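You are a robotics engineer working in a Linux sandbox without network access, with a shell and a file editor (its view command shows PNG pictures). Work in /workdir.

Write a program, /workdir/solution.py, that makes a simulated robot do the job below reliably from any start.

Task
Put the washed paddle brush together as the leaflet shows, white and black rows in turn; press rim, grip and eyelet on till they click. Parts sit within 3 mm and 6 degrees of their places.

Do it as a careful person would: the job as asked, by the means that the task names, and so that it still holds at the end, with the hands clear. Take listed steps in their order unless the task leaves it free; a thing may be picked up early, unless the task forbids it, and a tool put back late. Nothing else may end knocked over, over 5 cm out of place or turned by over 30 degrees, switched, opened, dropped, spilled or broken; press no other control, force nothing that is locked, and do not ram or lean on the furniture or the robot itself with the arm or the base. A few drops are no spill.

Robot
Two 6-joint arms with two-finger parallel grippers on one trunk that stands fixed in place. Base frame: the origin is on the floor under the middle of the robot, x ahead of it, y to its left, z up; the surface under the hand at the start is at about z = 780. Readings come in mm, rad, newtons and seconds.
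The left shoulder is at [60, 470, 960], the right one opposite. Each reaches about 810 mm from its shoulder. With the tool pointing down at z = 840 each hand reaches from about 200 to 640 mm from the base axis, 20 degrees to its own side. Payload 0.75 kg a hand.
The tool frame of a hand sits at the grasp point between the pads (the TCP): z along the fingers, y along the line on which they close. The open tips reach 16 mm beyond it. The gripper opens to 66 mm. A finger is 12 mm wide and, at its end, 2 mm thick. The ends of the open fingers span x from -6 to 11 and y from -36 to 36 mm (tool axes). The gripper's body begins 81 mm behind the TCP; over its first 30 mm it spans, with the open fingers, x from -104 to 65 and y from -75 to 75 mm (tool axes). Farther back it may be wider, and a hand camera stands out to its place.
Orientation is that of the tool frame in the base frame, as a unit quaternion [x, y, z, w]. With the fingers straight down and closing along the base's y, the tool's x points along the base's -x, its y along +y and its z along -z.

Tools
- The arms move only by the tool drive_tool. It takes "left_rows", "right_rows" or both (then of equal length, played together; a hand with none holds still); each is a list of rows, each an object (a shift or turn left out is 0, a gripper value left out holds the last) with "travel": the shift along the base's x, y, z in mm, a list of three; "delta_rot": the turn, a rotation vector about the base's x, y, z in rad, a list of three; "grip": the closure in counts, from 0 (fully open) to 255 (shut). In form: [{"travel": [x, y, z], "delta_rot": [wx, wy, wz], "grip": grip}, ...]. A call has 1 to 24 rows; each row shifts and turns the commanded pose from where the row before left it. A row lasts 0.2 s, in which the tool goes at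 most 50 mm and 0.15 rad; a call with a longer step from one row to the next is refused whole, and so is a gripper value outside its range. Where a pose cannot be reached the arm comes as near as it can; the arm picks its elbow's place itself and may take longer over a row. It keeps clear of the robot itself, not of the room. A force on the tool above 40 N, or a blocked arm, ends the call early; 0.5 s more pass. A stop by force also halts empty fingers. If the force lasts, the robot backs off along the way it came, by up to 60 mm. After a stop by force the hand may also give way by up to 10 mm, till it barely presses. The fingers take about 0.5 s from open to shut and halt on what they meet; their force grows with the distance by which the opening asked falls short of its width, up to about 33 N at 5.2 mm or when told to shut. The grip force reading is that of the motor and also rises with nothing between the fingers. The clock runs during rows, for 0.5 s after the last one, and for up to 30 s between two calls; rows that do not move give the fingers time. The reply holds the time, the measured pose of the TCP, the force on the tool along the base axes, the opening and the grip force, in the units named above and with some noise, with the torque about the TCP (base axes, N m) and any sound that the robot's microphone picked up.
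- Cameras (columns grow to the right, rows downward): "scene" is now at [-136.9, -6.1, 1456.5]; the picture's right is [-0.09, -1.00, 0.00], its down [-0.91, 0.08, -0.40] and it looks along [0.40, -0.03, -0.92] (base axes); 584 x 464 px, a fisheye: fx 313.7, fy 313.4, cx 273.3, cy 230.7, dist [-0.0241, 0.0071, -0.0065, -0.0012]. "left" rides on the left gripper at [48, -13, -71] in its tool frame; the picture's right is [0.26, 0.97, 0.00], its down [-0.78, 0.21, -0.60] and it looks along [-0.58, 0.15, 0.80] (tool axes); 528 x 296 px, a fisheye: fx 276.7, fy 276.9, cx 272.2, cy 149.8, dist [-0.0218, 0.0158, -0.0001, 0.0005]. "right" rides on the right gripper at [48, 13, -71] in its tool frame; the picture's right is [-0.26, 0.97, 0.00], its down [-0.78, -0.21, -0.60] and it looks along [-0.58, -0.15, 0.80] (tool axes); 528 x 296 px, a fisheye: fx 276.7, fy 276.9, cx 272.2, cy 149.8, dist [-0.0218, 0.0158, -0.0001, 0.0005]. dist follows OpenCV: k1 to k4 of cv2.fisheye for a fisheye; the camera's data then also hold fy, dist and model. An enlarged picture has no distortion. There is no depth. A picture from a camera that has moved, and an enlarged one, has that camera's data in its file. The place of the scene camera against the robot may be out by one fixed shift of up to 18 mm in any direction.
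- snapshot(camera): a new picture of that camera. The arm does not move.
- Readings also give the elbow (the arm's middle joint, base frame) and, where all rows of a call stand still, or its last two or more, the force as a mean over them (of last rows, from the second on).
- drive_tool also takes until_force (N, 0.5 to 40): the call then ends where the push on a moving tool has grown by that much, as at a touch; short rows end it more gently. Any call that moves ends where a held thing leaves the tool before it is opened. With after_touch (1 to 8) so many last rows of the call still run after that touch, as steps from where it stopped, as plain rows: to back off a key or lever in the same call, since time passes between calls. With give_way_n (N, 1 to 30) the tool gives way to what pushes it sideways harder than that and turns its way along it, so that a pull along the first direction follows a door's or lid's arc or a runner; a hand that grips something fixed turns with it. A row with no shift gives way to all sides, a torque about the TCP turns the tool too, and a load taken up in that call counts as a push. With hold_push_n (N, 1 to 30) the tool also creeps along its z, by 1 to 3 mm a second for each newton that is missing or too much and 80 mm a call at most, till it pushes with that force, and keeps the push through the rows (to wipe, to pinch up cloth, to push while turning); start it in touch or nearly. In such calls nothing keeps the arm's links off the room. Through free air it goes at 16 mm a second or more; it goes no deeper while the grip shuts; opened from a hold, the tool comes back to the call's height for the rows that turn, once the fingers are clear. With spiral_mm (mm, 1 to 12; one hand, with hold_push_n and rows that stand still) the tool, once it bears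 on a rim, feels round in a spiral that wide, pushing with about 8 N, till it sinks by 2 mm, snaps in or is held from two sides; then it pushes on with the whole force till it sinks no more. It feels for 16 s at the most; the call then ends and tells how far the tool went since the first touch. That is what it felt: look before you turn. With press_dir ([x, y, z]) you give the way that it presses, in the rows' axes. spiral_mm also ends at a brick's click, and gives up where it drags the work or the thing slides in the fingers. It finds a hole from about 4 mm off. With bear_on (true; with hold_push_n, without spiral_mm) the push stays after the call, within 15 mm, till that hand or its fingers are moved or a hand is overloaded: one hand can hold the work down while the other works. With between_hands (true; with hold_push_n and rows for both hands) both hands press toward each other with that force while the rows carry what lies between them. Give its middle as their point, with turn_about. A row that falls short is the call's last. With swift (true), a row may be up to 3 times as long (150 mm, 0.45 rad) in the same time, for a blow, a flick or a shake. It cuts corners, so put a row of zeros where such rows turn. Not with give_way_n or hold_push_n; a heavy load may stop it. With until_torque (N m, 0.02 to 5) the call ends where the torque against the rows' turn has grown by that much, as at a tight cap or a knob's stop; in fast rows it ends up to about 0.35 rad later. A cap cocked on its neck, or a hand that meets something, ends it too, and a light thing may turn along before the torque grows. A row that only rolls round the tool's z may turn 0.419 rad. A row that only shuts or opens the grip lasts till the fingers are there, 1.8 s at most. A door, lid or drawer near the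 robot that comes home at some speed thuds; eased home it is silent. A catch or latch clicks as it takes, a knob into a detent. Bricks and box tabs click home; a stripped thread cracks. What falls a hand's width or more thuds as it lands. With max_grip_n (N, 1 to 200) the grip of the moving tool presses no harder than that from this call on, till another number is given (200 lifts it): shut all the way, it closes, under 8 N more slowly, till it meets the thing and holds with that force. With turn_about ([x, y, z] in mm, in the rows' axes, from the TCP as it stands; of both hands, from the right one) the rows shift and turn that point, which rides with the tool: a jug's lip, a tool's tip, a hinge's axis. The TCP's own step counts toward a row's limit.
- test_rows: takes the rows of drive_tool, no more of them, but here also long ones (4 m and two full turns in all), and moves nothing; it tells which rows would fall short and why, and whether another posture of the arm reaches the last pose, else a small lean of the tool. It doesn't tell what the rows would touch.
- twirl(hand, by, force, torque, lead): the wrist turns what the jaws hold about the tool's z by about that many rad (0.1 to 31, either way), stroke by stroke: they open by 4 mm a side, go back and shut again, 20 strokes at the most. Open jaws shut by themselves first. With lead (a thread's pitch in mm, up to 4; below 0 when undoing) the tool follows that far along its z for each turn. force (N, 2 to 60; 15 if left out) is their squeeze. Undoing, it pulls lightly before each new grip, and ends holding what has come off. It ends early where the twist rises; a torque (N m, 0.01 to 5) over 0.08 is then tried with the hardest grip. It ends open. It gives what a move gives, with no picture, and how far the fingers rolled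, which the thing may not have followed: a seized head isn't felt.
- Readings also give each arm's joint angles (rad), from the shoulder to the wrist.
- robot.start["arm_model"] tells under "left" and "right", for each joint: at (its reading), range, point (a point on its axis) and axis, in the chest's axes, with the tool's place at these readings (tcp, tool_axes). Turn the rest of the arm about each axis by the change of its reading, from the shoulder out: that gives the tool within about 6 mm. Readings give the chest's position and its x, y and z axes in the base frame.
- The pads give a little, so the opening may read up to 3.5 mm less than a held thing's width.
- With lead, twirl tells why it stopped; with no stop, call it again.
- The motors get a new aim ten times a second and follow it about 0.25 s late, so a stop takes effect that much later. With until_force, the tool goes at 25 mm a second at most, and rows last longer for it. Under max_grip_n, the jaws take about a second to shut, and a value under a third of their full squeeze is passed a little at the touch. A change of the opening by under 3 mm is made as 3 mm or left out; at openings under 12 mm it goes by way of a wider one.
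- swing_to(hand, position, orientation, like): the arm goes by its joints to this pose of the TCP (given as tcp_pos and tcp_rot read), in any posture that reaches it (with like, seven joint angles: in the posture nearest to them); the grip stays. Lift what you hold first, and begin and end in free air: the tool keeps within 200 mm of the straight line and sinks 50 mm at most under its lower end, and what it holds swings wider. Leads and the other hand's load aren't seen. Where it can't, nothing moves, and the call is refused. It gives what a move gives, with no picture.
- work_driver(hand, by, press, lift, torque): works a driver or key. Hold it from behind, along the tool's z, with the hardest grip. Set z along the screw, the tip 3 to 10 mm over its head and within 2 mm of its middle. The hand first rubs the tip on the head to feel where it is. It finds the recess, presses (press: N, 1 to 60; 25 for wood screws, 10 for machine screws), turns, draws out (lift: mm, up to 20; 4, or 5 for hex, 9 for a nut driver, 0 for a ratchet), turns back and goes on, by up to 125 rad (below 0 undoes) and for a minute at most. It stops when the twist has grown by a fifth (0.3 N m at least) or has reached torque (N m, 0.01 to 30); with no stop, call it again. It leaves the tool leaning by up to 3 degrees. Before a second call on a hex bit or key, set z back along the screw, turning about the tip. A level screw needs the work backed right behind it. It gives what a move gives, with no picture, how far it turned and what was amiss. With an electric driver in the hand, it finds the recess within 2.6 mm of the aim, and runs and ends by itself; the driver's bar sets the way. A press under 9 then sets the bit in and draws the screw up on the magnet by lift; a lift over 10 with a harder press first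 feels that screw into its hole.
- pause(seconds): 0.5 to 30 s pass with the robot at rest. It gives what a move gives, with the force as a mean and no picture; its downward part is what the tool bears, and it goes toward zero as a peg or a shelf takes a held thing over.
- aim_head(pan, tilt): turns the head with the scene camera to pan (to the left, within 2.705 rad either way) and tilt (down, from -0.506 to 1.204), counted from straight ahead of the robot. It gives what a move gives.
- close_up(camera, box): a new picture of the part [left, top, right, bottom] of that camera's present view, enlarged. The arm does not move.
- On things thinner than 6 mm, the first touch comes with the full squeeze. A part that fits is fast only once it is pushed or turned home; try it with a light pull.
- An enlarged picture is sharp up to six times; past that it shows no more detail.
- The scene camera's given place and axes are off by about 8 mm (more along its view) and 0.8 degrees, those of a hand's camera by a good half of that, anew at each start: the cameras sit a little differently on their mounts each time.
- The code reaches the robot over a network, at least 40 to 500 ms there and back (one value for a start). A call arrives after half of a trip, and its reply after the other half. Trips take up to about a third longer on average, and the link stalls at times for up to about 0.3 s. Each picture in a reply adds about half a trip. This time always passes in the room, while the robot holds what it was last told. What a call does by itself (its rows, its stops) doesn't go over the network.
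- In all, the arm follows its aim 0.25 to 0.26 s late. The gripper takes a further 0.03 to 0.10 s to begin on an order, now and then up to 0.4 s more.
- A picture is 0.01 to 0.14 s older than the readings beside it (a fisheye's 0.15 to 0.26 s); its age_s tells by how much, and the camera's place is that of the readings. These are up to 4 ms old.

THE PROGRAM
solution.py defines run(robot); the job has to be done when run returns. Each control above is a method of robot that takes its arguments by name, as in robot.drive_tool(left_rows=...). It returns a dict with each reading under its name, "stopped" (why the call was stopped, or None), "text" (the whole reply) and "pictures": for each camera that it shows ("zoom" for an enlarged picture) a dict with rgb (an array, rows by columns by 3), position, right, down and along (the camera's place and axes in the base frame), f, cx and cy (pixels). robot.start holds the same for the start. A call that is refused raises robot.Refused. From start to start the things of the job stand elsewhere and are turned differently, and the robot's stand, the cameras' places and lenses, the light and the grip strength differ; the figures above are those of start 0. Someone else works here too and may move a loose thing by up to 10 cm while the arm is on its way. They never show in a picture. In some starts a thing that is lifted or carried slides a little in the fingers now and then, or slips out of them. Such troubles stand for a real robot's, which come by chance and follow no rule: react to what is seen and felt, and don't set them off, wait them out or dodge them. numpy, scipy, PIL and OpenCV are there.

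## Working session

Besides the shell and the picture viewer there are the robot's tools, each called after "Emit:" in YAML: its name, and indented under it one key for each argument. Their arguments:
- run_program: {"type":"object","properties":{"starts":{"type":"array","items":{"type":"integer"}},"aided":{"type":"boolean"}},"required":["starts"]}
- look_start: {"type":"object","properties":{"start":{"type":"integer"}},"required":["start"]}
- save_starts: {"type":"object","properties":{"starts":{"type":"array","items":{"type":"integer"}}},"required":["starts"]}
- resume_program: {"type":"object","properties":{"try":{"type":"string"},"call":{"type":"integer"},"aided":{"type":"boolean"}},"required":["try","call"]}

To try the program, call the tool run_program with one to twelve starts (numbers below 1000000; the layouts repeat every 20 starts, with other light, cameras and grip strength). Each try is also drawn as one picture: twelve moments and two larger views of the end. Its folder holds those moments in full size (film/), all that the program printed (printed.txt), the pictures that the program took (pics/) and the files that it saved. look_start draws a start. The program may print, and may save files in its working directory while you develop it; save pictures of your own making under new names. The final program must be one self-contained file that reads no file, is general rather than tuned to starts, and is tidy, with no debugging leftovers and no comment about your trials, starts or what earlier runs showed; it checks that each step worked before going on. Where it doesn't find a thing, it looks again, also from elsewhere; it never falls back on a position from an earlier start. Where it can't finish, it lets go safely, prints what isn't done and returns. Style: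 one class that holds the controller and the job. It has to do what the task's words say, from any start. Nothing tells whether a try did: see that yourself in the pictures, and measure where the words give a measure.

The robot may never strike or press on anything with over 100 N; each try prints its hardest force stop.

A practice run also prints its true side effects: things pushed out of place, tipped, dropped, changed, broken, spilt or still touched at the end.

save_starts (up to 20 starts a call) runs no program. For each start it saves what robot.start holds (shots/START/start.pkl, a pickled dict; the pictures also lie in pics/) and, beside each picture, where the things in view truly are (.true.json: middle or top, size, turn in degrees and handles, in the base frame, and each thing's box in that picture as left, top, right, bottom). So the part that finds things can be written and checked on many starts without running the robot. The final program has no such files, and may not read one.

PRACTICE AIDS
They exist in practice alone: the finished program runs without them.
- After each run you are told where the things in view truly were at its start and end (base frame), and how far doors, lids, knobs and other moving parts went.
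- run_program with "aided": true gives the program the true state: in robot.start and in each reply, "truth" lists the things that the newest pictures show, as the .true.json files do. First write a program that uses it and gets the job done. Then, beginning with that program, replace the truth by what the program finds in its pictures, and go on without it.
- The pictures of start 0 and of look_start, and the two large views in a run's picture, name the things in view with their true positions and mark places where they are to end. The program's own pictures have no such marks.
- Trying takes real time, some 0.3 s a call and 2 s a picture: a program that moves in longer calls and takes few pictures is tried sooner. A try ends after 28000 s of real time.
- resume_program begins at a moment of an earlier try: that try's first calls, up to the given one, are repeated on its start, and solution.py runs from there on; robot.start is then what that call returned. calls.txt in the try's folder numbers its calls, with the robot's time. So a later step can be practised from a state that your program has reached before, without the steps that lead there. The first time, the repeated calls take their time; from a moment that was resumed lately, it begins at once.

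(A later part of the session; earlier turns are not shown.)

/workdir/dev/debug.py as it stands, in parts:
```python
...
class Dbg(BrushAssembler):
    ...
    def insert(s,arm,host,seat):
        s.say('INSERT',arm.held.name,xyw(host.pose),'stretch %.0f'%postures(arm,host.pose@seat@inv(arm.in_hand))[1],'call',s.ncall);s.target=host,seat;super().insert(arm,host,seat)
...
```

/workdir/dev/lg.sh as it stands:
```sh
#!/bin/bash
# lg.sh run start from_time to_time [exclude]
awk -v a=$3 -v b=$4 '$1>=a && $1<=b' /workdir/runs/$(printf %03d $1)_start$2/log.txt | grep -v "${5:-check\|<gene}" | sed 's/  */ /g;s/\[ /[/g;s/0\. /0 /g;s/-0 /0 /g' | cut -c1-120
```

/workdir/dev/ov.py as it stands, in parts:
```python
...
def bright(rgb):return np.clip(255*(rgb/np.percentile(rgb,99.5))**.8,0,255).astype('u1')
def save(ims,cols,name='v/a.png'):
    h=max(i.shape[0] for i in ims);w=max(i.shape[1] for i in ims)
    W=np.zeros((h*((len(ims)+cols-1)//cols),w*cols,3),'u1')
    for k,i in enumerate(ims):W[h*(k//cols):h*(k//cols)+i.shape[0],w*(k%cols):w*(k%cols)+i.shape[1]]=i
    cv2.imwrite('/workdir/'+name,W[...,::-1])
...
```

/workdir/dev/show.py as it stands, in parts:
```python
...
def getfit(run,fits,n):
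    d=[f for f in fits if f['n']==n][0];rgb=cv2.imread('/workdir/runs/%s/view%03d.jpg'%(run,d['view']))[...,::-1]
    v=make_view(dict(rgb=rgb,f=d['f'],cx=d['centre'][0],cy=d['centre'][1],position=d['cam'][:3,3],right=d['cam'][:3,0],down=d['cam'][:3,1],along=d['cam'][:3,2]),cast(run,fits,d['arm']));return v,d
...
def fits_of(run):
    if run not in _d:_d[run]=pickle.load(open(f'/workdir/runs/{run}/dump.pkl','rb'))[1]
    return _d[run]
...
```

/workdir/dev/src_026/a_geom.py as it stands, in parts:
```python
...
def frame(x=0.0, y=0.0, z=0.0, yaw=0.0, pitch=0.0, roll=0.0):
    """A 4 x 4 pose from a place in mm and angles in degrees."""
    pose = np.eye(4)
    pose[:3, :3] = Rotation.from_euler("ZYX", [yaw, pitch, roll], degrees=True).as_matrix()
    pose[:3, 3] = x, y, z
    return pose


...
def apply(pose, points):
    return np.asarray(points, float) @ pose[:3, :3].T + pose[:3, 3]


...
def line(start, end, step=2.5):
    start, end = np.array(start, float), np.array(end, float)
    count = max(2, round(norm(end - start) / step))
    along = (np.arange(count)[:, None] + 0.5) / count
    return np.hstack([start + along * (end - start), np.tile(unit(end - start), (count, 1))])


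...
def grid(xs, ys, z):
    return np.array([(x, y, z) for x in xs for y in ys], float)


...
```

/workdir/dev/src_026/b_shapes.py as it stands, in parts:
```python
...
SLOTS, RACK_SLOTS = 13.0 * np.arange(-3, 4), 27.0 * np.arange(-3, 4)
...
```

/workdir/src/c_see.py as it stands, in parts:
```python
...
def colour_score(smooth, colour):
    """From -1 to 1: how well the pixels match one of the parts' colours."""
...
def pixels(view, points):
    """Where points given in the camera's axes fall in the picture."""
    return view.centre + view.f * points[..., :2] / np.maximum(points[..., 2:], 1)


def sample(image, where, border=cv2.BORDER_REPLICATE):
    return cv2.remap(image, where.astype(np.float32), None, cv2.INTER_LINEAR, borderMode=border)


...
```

```bash
cd /workdir; dev/lg.sh 28 38 1216 1306 "xxx" | cut -c1-125 | tail -32; n=$(grep -n "fit grip" runs/028_start38/log.txt | head -1); python3 - <<'EOF'
import sys;sys.path.insert(0,'/workdir/dev')
EOF
```

```text
1228 fit 258 searc grip 0.80 0.78 0.6 [8.1 -1.5 9.1 7.8 3.6 0.5] z789.6 T(321 -37 786 y-129)
1228 fit 259 searc grip 0.76 0.78 0.7 [6.5 -1.2 7.4 6.9 2.1 0.3] z787.9 T(321 -37 786 y-129)
1228 fit 260 searc grip 0.77 0.78 0.6 [9. -1.8 11.2 9.3 0.6 0 ] z791.8 T(321 -37 786 y-129)
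1228 fit 261 searc grip 0.69 0.78 0.4 [7.8 0.1 -1.4 0.1 0 0 ] z779.2 T(321 -37 786 y-129)
1228 fit 262 searc grip 0.68 0.78 0.4 [8.7 -0.2 -0.2 0.1 0 -0.1] z780.4 T(321 -37 786 y-129)
1228 fit 263 searc grip 0.81 0.78 0.5 [-2.1 0.3 -15.6 -10.7 -1.5 -0.3] z774.4 T(321 -37 786 y-129)
1228 fit 264 searc grip 0.75 0.77 0.5 [-1.6 0.2 -15.1 -10.4 -0.6 -0.1] z774.8 T(321 -37 786 y-129)
1228 fit 265 searc grip 0.78 0.78 0.5 [-11.2 0.3 -16.4 -11.2 -4.3 -0.8] z774.1 T(321 -37 786 y-129)
1228 fit 266 searc grip 0.65 0.78 0.5 [-2.9 0.8 -16.4 -7.7 -3.6 -0.6] z773.6 T(321 -37 786 y-129)
1228 fit 267 searc grip 0.65 0.78 0.5 [-1.7 0.8 -15.7 -7.7 -3.6 -0.6] z774.3 T(321 -37 786 y-129)
1228 second (318 -31 774 y53 t4)
1228 PICK left grip (317 -38 774 y53 t4) grasp 5 lean 5 stretch 542 call 789
1239 fit 268 refit grip 0.65 0.78 -0.0 [-1.8 -1.2 1.5 0.2 0 -0.5] z776.0 T(321 -37 786 y-129)
1245 settle 0 [0.1 0.3 0 0.1 0.1 0.2]
1245 fit 269 refit grip 0.65 0.78 0.2 [-0.2 0.8 0.5 -0.1 -0.1 0.2] z776.5 T(321 -37 786 y-129)
1251 fit 270 fit grip 0.41 0.66 0.5 [-2.4 0.6 1.4 -0.5 -0.9 0.1] z819.1 T(321 -37 828 y-128)
1251 fit 271 fit grip 0.87 0.62 0.5 [-2.9 -0.2 4.8 -1.3 -0.5 0.3] z822.6 T(321 -37 828 y-128)
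1251 held 14.1 [-2.8 -0.2 5.3 -1.3 -0.6 0.3]
1251 INSERT grip (499 465 780 y46 t0) stretch 364 call 802
1261 fit 272 fit grip 0.86 0.58 0.9 [0.1 0 0.1 -0.1 0.1 -0.1] z815.6 T(438 391 821 y45)
1261 fit 273 refit body 0.76 0.04 1.0 [-0.4 -1.2 0 0 0 0 ] z779.7 T(470 424 785 y46)
1264 fit 274 fit grip 0.87 0.58 0.9 [0 0 0.1 0.1 -0.2 0 ] z802.1 T(439 391 807 y45)
1264 fit 275 refit body 0.77 0.07 0.9 [-0.9 -0.6 0.1 0 0 0.5] z779.8 T(470 424 785 y46)
1272 settle 1 [-2.8 1. -6. 0.2 0.9 -0.2]
1272 fit 276 fit grip 0.80 0.57 0.9 [-0.1 0 -0.1 0.1 0.2 0 ] z796.3 T(440 389 801 y46)
1272 fit 277 refit body 0.77 0.08 0.8 [-0.1 0.3 0 0 0 0 ] z779.8 T(470 424 785 y46)
1302 settle 9 [-2.2 0.3 -5.5 -0.2 0.6 0.3]
1304 sunk insert [-0.7 0.4 5. -0.2 0.4 -0.2] 13.2
1305 fit 278 fit grip 0.79 0.57 0.9 [0 0 0 0 -0.1 -0.1] z791.5 T(438 390 797 y45)
1305 fit 279 refit body 0.80 0.09 0.8 [0.2 0.1 -0.1 0 0 0.1] z779.7 T(470 424 785 y46)
1305 contact [-0.6 0.4 5.1 -0.1 0.3 -0.5] out 5.2 T(438 390 797 y45)
1305 early 0.6
```

```bash
cd /workdir; python3 dev/show.py 3 0.66 28_38 263c 269 278 279 28_39 189 192
```

```text
(no output)
```

View /workdir/v/a.png

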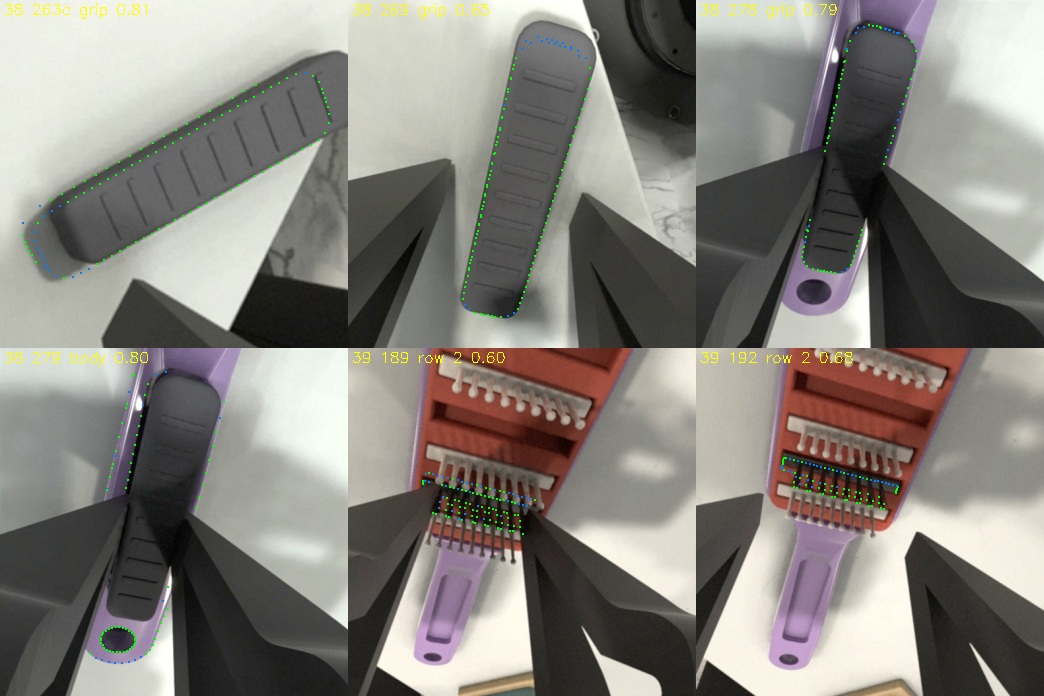

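```bash
cd /workdir/dev; cat > t21.py <<'EOF'
from show import *
run='028_start39';F=fits_of(run)
v,d=getfit(run,F,191);T=d['pose'];ims=[]
for y in (-2,-1,0,1,2):
    P=apply(T@frame(SLOTS[1],0,7.5,90),grid(range(-20,21,4),(y,),6.2));w=pixels(v,P);c=sample(v.smooth,w[None])
    print(y,colour_score(c,'red')[0].round(1),c[0,3].round())
xs=np.arange(-52,0,.08);ys=np.arange(-28,28,.08)
P=np.stack(np.broadcast_arrays(xs[:,None],ys[None],13.7),2);im=sample(bright(v.rgb),pixels(v,apply(T,P)))
for x in SLOTS[:3]:cv2.line(im,(0,int((x+52)/.08)),(100,int((x+52)/.08)),(0,255,0),1)
save([cv2.resize(im,None,fx=.7,fy=.7)],1)
EOF
python3 t21.py
```

```text
-2 [-0.3 -0.8 -1.  -0.3 -1.  -0.9 -0.6 -1.  -0.8  0.1 -0.3] [39. 29. 29.]
-1 [-1. -1. -1. -1. -1. -1. -1. -1. -1. -1. -1.] [47. 43. 43.]
0 [-1. -1. -1. -1. -1. -1. -1. -1. -1. -1. -1.] [57. 53. 53.]
1 [-1. -1. -1. -1. -1. -1. -1. -1. -1. -1. -1.] [60. 58. 56.]
2 [-1. -1. -1. -1. -1. -1. -1. -1. -1. -1. -1.] [60. 59. 58.]
```

View /workdir/v/a.png

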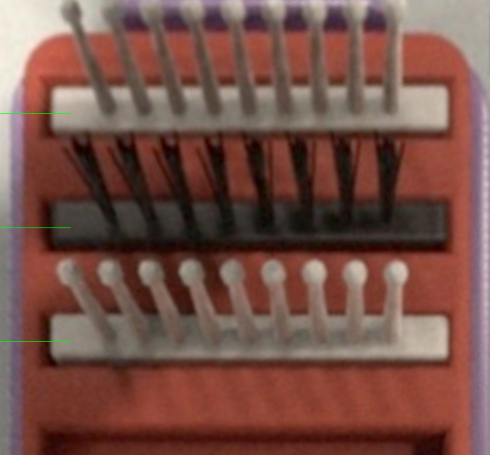

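```bash
cd /workdir; wc -l src/*.py dev/debug.py; cat build.sh; cat src/g_job.py
```

```text
   146 src/a_geom.py
   167 src/b_shapes.py
   343 src/c_see.py
   173 src/d_arm.py
   164 src/e_parts.py
   501 src/f_ctl.py
   480 src/g_job.py
    83 dev/debug.py
  2057 total
#!/bin/bash
cd /workdir; cat src/[a-y]_*.py "$@" > solution.py; python3 -m py_compile solution.py

    # ------------------------------------------------------------ the view from the head

    def overview(self):
        """The whole table as one sharp picture, seen straight down from the scene camera."""
        for arm in self.arms:
            self.park(arm)
        self.call("aim_head", pan=0.0, tilt=0.8)
        lens = self.call("snapshot", camera="scene")["pictures"]["scene"]
        into = inv(camera_pose(lens))
        return mosaic([self.close_up("scene", lens, apply(into, grid((x, x + 350), (y, y + 380), TABLE)))
                       for x in (AREA[0], AREA[0] + 350) for y in AREA[1] + np.array([0, 380, 760])])

    def survey(self, things):
        """Finds things in the view from the head, shunning the places where the hands have looked in vain."""
        view, first = self.overview(), self.bare is None
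        if first:
            self.bare = bare_table(view)
            self.leaflet = leaflet_pose(self.bare)
        top = cv2.convexHull(cv2.findNonZero(self.bare))
        leaflet = box(-4, 150, -LEAFLET_WIDTH / 2 - 15, LEAFLET_WIDTH / 2 + 15, 0, 265)
        leaflet[0, 2] = LEAFLET_SLOPE
        screens = [moved(self.leaflet, [leaflet]),
                   [box(0, AREA[0] + top[..., 1].min() - 15, -1000, 1000, TABLE, TABLE + 10)]]
        for thing in things:
            rows = [moved(other.pose, other.shape.solids, 3) for other in self.things
                    if thing in self.rows and other is not thing and other in (self.body, *self.rows)]
            found = candidates(view, thing.shape, np.r_[AREA + np.divide(AREA_SIZE, 2), TABLE], AREA_SIZE[1] / 2,
                               moved(inv(view.pose), np.vstack(screens + rows)), 25)
            thing.pose = max(found, key=lambda option: option[0] - sum(
                0.3 for place in thing.absent if norm(apply(option[1], thing.shape.corners.mean(0)) - place) < 45))[1]
            cell = (middle_of(thing)[:2] - AREA)[::-1].tolist()
            if cv2.pointPolygonTest(top, cell, True) < -12:
                level = LEVELS[-1]
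            else:
                level = 8 * (thing in self.parts and cv2.pointPolygonTest(footprint(self.board), cell, False) > 0)
            sight = view.pose[:3, 3] - middle_of(thing)
            self.move_thing(thing, frame(*sight * level / sight[2]) @ thing.pose)
            thing.seen_by, thing.surveyed = None, True
        if first:
            self.map_table(top)

    def map_table(self, top):
        """Counts the places of the things that will be taken away as bare table."""
        for thing in self.things:
            if thing not in (self.rack, self.board):
                cv2.fillConvexPoly(self.bare, footprint(thing, 8), 1)
        self.bare &= cv2.fillConvexPoly(np.zeros_like(self.bare), top, 1)

    # ------------------------------------------------------------ planning

    def free_spots(self, thing, rest, count):
        """Up to so many poses on the bare table with room for a thing and for the fingers, and their costs."""
        yaws = range(0, thing.shape.period or 1 if rest[2, 2] > 0.9 else 360, 15)
        turned = np.array([frame(yaw=yaw) @ rest for yaw in yaws])
        room = self.bare.copy()
        for other in self.things:
            if other is not thing and not other.host:
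                cv2.fillConvexPoly(room, footprint(other), 0)
        room = cv2.distanceTransform(room, cv2.DIST_L2, 5)
        cells = 16 * np.argwhere(room[::16, ::16] > 25)
        places = np.c_[AREA + cells, np.full(len(cells), TABLE)]
        spots = np.tile(turned, (len(places), 1, 1))
        spots[:, :3, 3] += np.repeat(places, len(turned), 0)
        rim = thing.shape.edges[:, :3][::len(thing.shape.edges) // 60]
        cells = rim @ spots[:, :2, :3].transpose(0, 2, 1) + spots[:, None, :2, 3] - AREA
        clear = sample(room, cells[..., ::-1], cv2.BORDER_CONSTANT).min(1)
        keep = np.random.default_rng(0).permutation(np.flatnonzero(clear > 20))[:count]
        return spots[keep], 2 * np.exp(-(clear[keep] - 20) / 8)

    def reach_costs(self, poses):
        return np.array([self.reach_cost(arm, poses) for arm in self.arms])

    def table_costs(self, thing, count=2000):
        """Free spots, and the cost of holding a thing there by arm, spot and grasp."""
        grasps, all_spots, all_costs = thing.grasps, [], []
        for rest in thing.shape.rests[:2]:
            spots, tightness = self.free_spots(thing, rest, count)
            holding = grasps.costs + crowding(rest @ grasps.poses, grasps.widths, [], 0) + (rest[2, 2] < 0.9)
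            costs, usable = np.full((2, len(spots), len(holding)), np.inf), np.isfinite(holding)
            costs[..., usable] = (holding[usable] + tightness[:, None]
                                  + self.reach_costs(spots[:, None] @ grasps.poses[usable]))
            all_spots.append(spots)
            all_costs.append(costs)
        return np.concatenate(all_spots), np.concatenate(all_costs, 1)

    def seat_costs(self, part, body_poses):
        """The cost of setting a part in, by arm, pose of the body, seat and grasp."""
        brush = SimpleNamespace(shape=self.body.shape, pose=np.eye(4))
        costs = np.full((2, len(body_poses), len(part.seats), len(part.grasps.costs)), np.inf)
        for index, seat in enumerate(part.seats):
            poses = seat @ part.grasps.poses
            holding = part.grasps.costs + crowding(raised(poses, 0.3 * part.depth), part.grasps.widths, [brush], 0)
            if part.name in ("cushion", "grip"):
                holding = holding + (poses[:, 0, 0] < 0)
            usable = np.isfinite(holding)
            costs[:, :, index, usable] = holding[usable] + self.reach_costs(body_poses[:, None] @ poses[usable])
        return costs

    def grasp_options(self, thing):
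        """The tool's poses in a thing's frame by cant and grasp, and by arm the cost of taking it so from where it is."""
        (options, costs), floor = canted(thing.grasps), min(TABLE, corners_of(thing)[:, 2].min())
        poses, obstacles = thing.pose @ options[:1 if thing.host else None], self.neighbours(thing, 120)
        leans = np.degrees(np.arccos(-poses[..., 2, 2].clip(-1, 1)))
        costs = (costs[:len(poses)] + [crowding(row, thing.grasps.widths, obstacles, floor) for row in poses]
                 + (leans / 40) ** 2 + np.where(leans < 55, thing.shunned, np.inf))
        return options, costs + self.reach_costs(poses)

    def grasp_costs(self, thing):
        return self.grasp_options(thing)[1].min(1)

    def supply(self, thing):
        """By arm and grasp, the least cost of getting a thing into the hand."""
        costs = self.grasp_costs(thing)
        if thing.host:
            return costs
        there = self.table_costs(thing)[1]
        return ferried(ferried(costs, there)[0], there)[0]

    def plan(self, thing, goal_costs, change_cost):
        """The cost of getting a thing to a goal that costs so much by arm and grasp, and the first move.

        A move is an arm, a grasp, and the spot where the thing is set down to be taken anew, if any.
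        It costs more to bring in an arm that is parked.
        """
        taking, onward = self.grasp_costs(thing), goal_costs
        taking += [[change_cost * arm.parked] for arm in self.arms]
        if (taking + goal_costs).min() > MOVE_COST + 2:
            spots, there = self.table_costs(thing)
            onward, by_spot = ferried(ferried(goal_costs, there)[0], there)
        side, index = np.unravel_index((taking + onward).argmin(), taking.shape)
        direct = goal_costs[side, index] <= onward[side, index]
        spot = None if direct else spots[(by_spot + there[side, :, index]).argmin()]
        return (taking + onward).min(), (self.arms[side], index, spot)

    def work_spot(self, parts):
        """Where the body lies best for these parts, the first of which can't wait. None if it may stay."""
        spots, there = self.table_costs(self.body, 12000)
        moving = MOVE_COST * (1 + 2 * len(self.fitted)) + (self.supply(self.body)[:, None] + there).min((0, 2))
        keep = np.argsort(moving)[:min(np.isfinite(moving).sum(), 4000)]
        spots, total = np.concatenate([[self.body.pose], spots[keep]]), np.r_[0, moving[keep]]
        for part in parts:
            costs = (self.supply(part)[:, None, None] + self.seat_costs(part, spots)).min((0, 2, 3))
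            total += np.minimum(costs, 1000 if part is parts[0] else 25)
            keep = np.argsort(total)[:1500 if len(part.seats) < 4 else 1]
            spots, total = spots[keep], total[keep]
        return None if np.allclose(spots[0], self.body.pose) else spots[0]

    # ------------------------------------------------------------ picking up and setting down

    def take(self, thing, goal_costs, target=None):
        """Picks a thing up for a goal, ferrying it first if need be. Gives the arm, or None if there is no way.

        The target is looked at beforehand, while the hand is empty.
        """
        guide, looks = thing.host or thing, 0
        for _ in range(14):
            cost, (arm, index, spot) = self.plan(thing, goal_costs(), 0.5 * looks ** 2)
            looks += 1
            if cost > 40:
                if thing.host or thing.seen_by:
                    return None
                self.sight(self.nearest_arm(thing), guide, levelled(thing.pose) @ tool_pose(0, 0, 0, 10))
            elif target and spot is None and target.seen_by is not arm:
                self.sight(arm, target, target.pose @ tool_pose(0, 0, 0, 10))
            elif guide.seen_by is not arm:
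                self.sight(arm, guide, thing.pose @ thing.grasps.poses[index])
            else:
                self.pick(arm, thing, index)
                if spot is None:
                    arm.index = index
                    return arm
                self.put(arm, spot)
                looks = 0
        raise Trouble(f"no grasp for the {thing.name} was found")

    def pick(self, arm, thing, index):
        guide, width, (options, costs) = thing.host or thing, thing.grasps.widths[index], self.grasp_options(thing)
        grasp = options[costs[self.arms.index(arm), :, index].argmin(), index]
        above = max(corners_of(thing)[:, 2].max() - apply(thing.pose @ grasp, TIP)[2], 0) + 7
        view = self.approach(arm, guide, inv(guide.pose) @ thing.pose @ grasp, above + 22, opening_for(width))
        if thing.host and not self.stands(arm, view, thing):
            thing.host = thing.seen_by = None
            raise Trouble(f"{thing.name} is not in the rack")
        similar = norm(thing.grasps.poses[:, :3, 1] - grasp[:3, 1], axis=1) < 0.3
        thing.shunned = thing.shunned + similar * 0.5 + (np.arange(len(similar)) == index)
        self.travel(arm, raised(thing.pose @ grasp, above), stride=15)
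        self.arrive(arm, raised(thing.pose @ grasp, 0.5))
        for _ in range(3):
            self.settle(arm, thing.pose @ grasp, TIP, MEDIUM, tries=5)
            self.look(arm, guide, NEAR)
            miss = offset(thing.pose @ grasp @ frame(*TIP), self.pose(arm) @ frame(*TIP))[:3]
            if norm(miss) < 1.6:
                break
        if norm(miss) > 3:
            guide.seen_by = None
            raise Trouble(f"the fingers do not get down to the {thing.name}")

        if apply(self.pose(arm), TIP + grid((-5, 5), (0,), 0))[:, 2].min() < corners_of(thing)[:, 2].min() + 2 and (
                thing.pose[2, 2] < 0.5):
            self.sink(arm, apply(self.pose(arm), TIP)[2] - 4, TIP)
        tips = thing.grasps.poses[index] @ frame(*TIP)
        miss = offset(thing.pose @ tips, self.pose(arm) @ frame(*TIP))
        self.set_gap(arm, 0)
        if not width - 5 < self.gap(arm) < width + 2:
            self.set_gap(arm, opening_for(width))
            guide.seen_by = None
            raise Trouble(f"the fingers did not close on the {thing.name}")
        arm.in_hand = arm.anchor = frame(*TIP) @ inv(nudge(tips, miss * [1, 0, 1, 0, 1, 0]))
        arm.held, arm.held_match, arm.width, arm.origin = thing, None, width, (thing.host, thing.seat, thing.pose)
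        thing.host, thing.shunned = None, thing.shunned * 0.5
        self.rise(arm, 42)
        self.check_held(arm)

    def let_go(self, arm):
        thing = arm.held
        thing.pose, thing.level, arm.held = self.pose(arm) @ arm.in_hand, None, None
        self.set_gap(arm, opening_for(arm.width))
        self.rise(arm, 30)

    def put(self, arm, spot):
        """Sets what the hand holds down on the table."""
        self.go_to(arm, self.within_reach(arm, spot @ inv(arm.in_hand), (spot @ inv(arm.in_hand))[2, 3] + 30))
        self.check_held(arm)
        goal = spot @ inv(arm.in_hand)
        self.arrive(arm, raised(goal, 7))
        height = apply(goal, TIP)[2]
        for depth in (2, 6, 10):
            self.sink(arm, height - depth, TIP)
            if apply(self.pose(arm), TIP)[2] > height - depth + 2:
                break
        arm.held.seen_by = None
        self.let_go(arm)

    def feel_depth(self, arm, early):
        """A part that lands early hangs that much lower in the fingers, along the camera's line of sight."""
        if 1 < early < 7:
            sight = arm.in_hand[:3, 3] - arm.mount[:3, 3]
            shift = frame(*sight * min(early, 3) / -(self.pose(arm)[2, :3] @ sight))
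            arm.anchor, arm.in_hand = shift @ arm.in_hand, shift @ arm.in_hand

    def insert(self, arm, host, seat):
        """Sets what the hand holds into a seat of the body or the rack, and lets go of it there."""
        part = arm.held

        def goal(height):
            return raised(host.pose @ seat, height) @ inv(arm.in_hand)

        if host.seen_by is not arm:
            self.sight(arm, host, goal(0))
        self.approach(arm, host, seat @ inv(arm.in_hand), 30)
        self.travel(arm, goal(part.depth + 12), stride=8)
        rest, shift = CLICK_TRAVEL if part.presses else 0, np.zeros(2)
        for attempt in range(10):
            dither = RANDOM.normal(0, 0.12 * min(attempt, 5), 2)
            self.look(arm, host, LOOSE if attempt else NEAR)
            self.arrive(arm, goal(part.depth + 6.5))
            for slack in (3, part.slack):
                self.settle(arm, frame(*shift + dither) @ goal(part.depth - 0.5), arm.in_hand[:3, 3],
                            FINE * [slack, slack, 1, 1, 1, slack], 5.5)
                if slack > part.slack:
                    self.look(arm, host, TIGHT)
            self.sink(arm, (host.pose @ seat)[2, 3] + rest - 2, arm.in_hand[:3, 3])
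            self.look(arm, host, LOOSE)
            if standing_out(part, host.pose @ seat) < rest + (0.55 + 0.03 * attempt) * (part.depth - rest):
                part.seen_by = arm
                return self.let_go(arm)
            self.feel_depth(arm, clearance(part, host.pose @ seat) - part.depth)
            shift = np.clip(shift - 0.3 * ((part.pose - host.pose @ seat)[:2, 3] - dither), -1, 1)
            self.rise(arm, part.depth + 12 - offset(host.pose @ seat, part.pose)[2])
        raise Trouble(f"the {part.name} does not go in")

    # ------------------------------------------------------------ the job

    def nearest_arm(self, thing):
        return min(self.arms, key=lambda arm: norm(middle_of(thing) - arm.shoulder))

    def look_over(self, thing, height):
        """A picture of all of a thing from the nearer hand, and that arm."""
        arm, tool = self.nearest_arm(thing), levelled(thing.pose) @ tool_pose(90, 0, 0, 25)
        if thing.seen_by is not arm:
            self.sight(arm, thing, tool)
        self.go_to(arm, self.vantage(arm, thing, tool, height, 10), 66)
        return arm, self.look(arm, thing, LOOSE)

    def stands(self, arm, view, row):
        """Whether a row of the right colour is where it is thought to be, as far as a picture shows the place."""
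        fit = self.fit(arm, view, row, np.array([1.0, 1.0, 0.5, 0.03, 0.03, 0.03]))
        return fit.share < 0.2 or fit.match > 0.52 and fit.tint > -0.6

    def sort_rows(self):
        """Tells the white rows in the rack from the black ones, and deals them out from its ends inwards."""
        arm, view = self.look_over(self.rack, 105)
        screens = self.screens(arm, view, self.rack)

        def lightness(x):
            pose = inv(view.pose) @ self.rack.pose @ frame(x, 0, 11, 90)
            return np.subtract(*(tint(view, pose, self.rows[0].shape.inside, one, screens) for one in ("light", "dark")))

        slots = sorted(RACK_SLOTS, key=lightness, reverse=True)
        whites = sum(row.shape.colour == "light" for row in self.rows)
        for row, x in zip(self.rows, sorted(slots[:whites], key=abs)[::-1] + sorted(slots[whites:], key=abs)):
            row.host, row.seat = self.rack, frame(x, 0, 11, 90)
        self.move_thing(self.rack, self.rack.pose)
        return lightness(slots[whites - 1]) > lightness(slots[whites]) + 0.4

    def count_as_fitted(self, parts):
        self.fitted, self.body.shape = parts, body_shape()
        for part in parts:
            self.body.shape = joined(self.body.shape, part.shape, part.seat, part not in self.rows)

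    def gapes(self, arm, view, seat):
        """Whether a row's slot shows the red of the cushion."""
        slot = inv(view.pose) @ self.body.pose @ seat
        return tint(view, slot, grid(range(-20, 21), (0,), 6.2), "red", self.screens(arm, view), -1) > -0.6

    def check_rows(self):
        """Makes sure that all slots are filled; a row that has left its slot is fitted again."""
        arm, view = self.look_over(self.body, 62)
        lost = [row for row in self.rows if self.gapes(arm, view, row.seat)]
        for row in lost:
            row.pose, row.seen_by = self.body.pose @ row.seat, None
        self.count_as_fitted([part for part in self.fitted if part not in lost])
        self.parts[:0] = lost
        return True

    def inspect(self, arm, part):
        """Looks at a part that has been let go. Gives its seat if it is in there, or ready to be pressed home."""
        view = self.look(arm, self.body, LOOSE)
        seat = min(part.seats, key=lambda seat: norm(offset(self.body.pose @ seat, part.pose)[3:]))
        rest = CLICK_TRAVEL if part.presses else 0
        prior = raised(self.body.pose @ seat, rest)
        fit = self.fit(arm, view, part, np.array([1.2, 1.2, 1.0, 0.03, 0.03, 0.02]), prior)
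        if fit.match > 0.45 and norm(offset(prior, fit.pose)[:2]) < 2.2:
            part.pose = fit.pose
            if standing_out(part, prior) < 0.6 * part.depth and not (part in self.rows and self.gapes(arm, view, seat)):
                return seat
        part.seen_by = None
        raise Trouble(f"the {part.name} is not in its place")

    def press_home(self, arm, part, seat):
        """Presses on a part with the fingertips, harder each time, till it clicks."""
        poses = self.body.pose @ seat @ part.presses.poses
        turned = norm(poses[:, :3, 0] - self.pose(arm)[:3, 0], axis=1)
        brush = SimpleNamespace(shape=self.body.shape, pose=self.body.pose)
        index = np.argmin(part.presses.costs + self.reach_cost(arm, poses) + turned
                          + crowding(poses, part.presses.widths, [brush], TABLE))

        def goal(height):
            return raised(self.body.pose @ seat @ part.presses.poses[index], CLICK_TRAVEL + height)

        clicks = self.clicks
        self.travel(arm, goal(28), stride=20, gap=part.presses.widths[index])
        self.look(arm, self.body, NEAR)
        self.arrive(arm, goal(6))
        self.settle(arm, goal(0), TIP, MEDIUM * [0.8, 0.8, 2.5, 1, 1, 2], 5)
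        self.sink(arm, apply(goal(-3), TIP)[2], TIP)
        for force in (14, 20, 26, 31):
            if self.clicks > clicks:
                break
            self.press(arm, force, TIP)
        self.relax(arm)
        self.rise(arm, 30)

    def clear_body(self, spared=None):
        """Takes away one part that lies on the body or against it. False if there is none."""
        if self.body.seen_by is None:
            self.sight(self.nearest_arm(self.body), self.body, self.body.pose @ tool_pose(90, 0, 0, 10))
        for part in self.parts:
            if part is not spared and not part.host and overlaps(part, self.body):
                spots, costs = self.table_costs(part)
                arm = self.take(part, lambda: costs.min(1, initial=np.inf))
                if arm:
                    costs = costs[self.arms.index(arm), :, arm.index] + 0.3 * self.reach_costs(
                        frame(z=10) @ spots @ DOWN).min(0).clip(max=10) + norm(spots[:, :3, 3] - part.pose[:3, 3], axis=1) / 200
                    self.put(arm, spots[costs.argmin()])
                    return True
        return False

    def arrange(self):
        """One try at getting the body to where the arms can best work on it. True once it lies there."""
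        spot, grasps = self.work_spot(self.parts), self.body.grasps
        if spot is None:
            return True
        if self.clear_body():
            return False
        arm = self.take(self.body, lambda: grasps.costs + crowding(grasps.poses, grasps.widths, [], 0)
                        + self.reach_costs(spot @ grasps.poses))
        if arm is None:
            raise Trouble("the body cannot be moved")
        self.put(arm, spot)
        return True

    def fit_part(self, part):
        """One try at putting a part into the brush. True once it is in."""
        def goal_costs():
            return self.seat_costs(part, self.body.pose[None])[:, 0]

        arm = next((arm for arm in self.arms if arm.held is part), None)
        if arm is None and self.clear_body(part):
            return False
        arm = arm or self.take(part, lambda: goal_costs().min(1), self.body)
        if arm is None:
            self.arrange()
            return False
        clicks = self.clicks
        self.insert(arm, self.body, part.seats[goal_costs()[self.arms.index(arm), :, arm.index].argmin()])
        for _ in range(4):
            seat = self.inspect(arm, part)
            if not part.presses or self.clicks > clicks:
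                part.seat = seat
                self.count_as_fitted([*self.fitted, self.parts.pop(0)])
                return True
            self.press_home(arm, part, seat)
        raise Trouble(f"the {part.name} does not click home")

    def recover(self, trouble):
        """Gets the hands clear after a trouble, and looks for what is missing."""
        for arm in self.arms:
            arm.lead[:] = 0
            if arm.parked:
                continue
            if arm.held and not self.holding(arm):
                arm.held.pose = levelled(self.pose(arm) @ arm.in_hand)
                arm.held.seen_by, arm.held = None, None
            self.relax(arm)
            if self.pose(arm)[2, 3] < TABLE + CRUISE - 20:
                self.rise(arm, 25)
            if arm.held and (trouble.missing or arm.held is self.body):
                self.put_back(arm)
        if trouble.missing:
            trouble.missing.absent.append(middle_of(trouble.missing))
            self.survey([trouble.missing])

    def put_back(self, arm):
        part, (host, seat, pose) = arm.held, arm.origin
        if host:
            self.insert(arm, host, seat)
            part.host, part.pose = host, host.pose @ seat
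        else:
            self.put(arm, pose)

    def persist(self, step, tries):
        """Repeats a step till it says that it is done, recovering from what goes wrong."""
        trouble = None
        for _ in range(tries):
            try:
                if trouble:
                    self.recover(trouble)
                trouble = None
                if step():
                    return
            except Trouble as new:
                trouble = new
                self.note(new)
        raise trouble or Trouble("it cannot be reached")

    def note(self, trouble):
        print(f"{self.reply['time_s']:.0f} s: {trouble}")

    def assemble(self):
        for arm in self.arms:
            self.park(arm)
        for arm in self.arms:
            self.persist(lambda: self.find_fingers(arm), 3)
        self.survey([self.board, self.rack, self.body, *(part for part in self.parts if part not in self.rows)])
        for arm in self.arms:
            self.persist(lambda: self.calibrate(arm), 4)
        self.persist(self.sort_rows, 4)
        self.persist(self.arrange, 8)
        checks = 3
        while self.parts:
            self.persist(lambda: self.fit_part(self.parts[0]), 10)
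            if len(self.fitted) == 1:
                self.persist(self.arrange, 8)
            if checks and self.parts and self.parts[0].name == "rim":
                checks -= 1
                self.persist(self.check_rows, 4)
        for arm in self.arms:
            self.park(arm)
```

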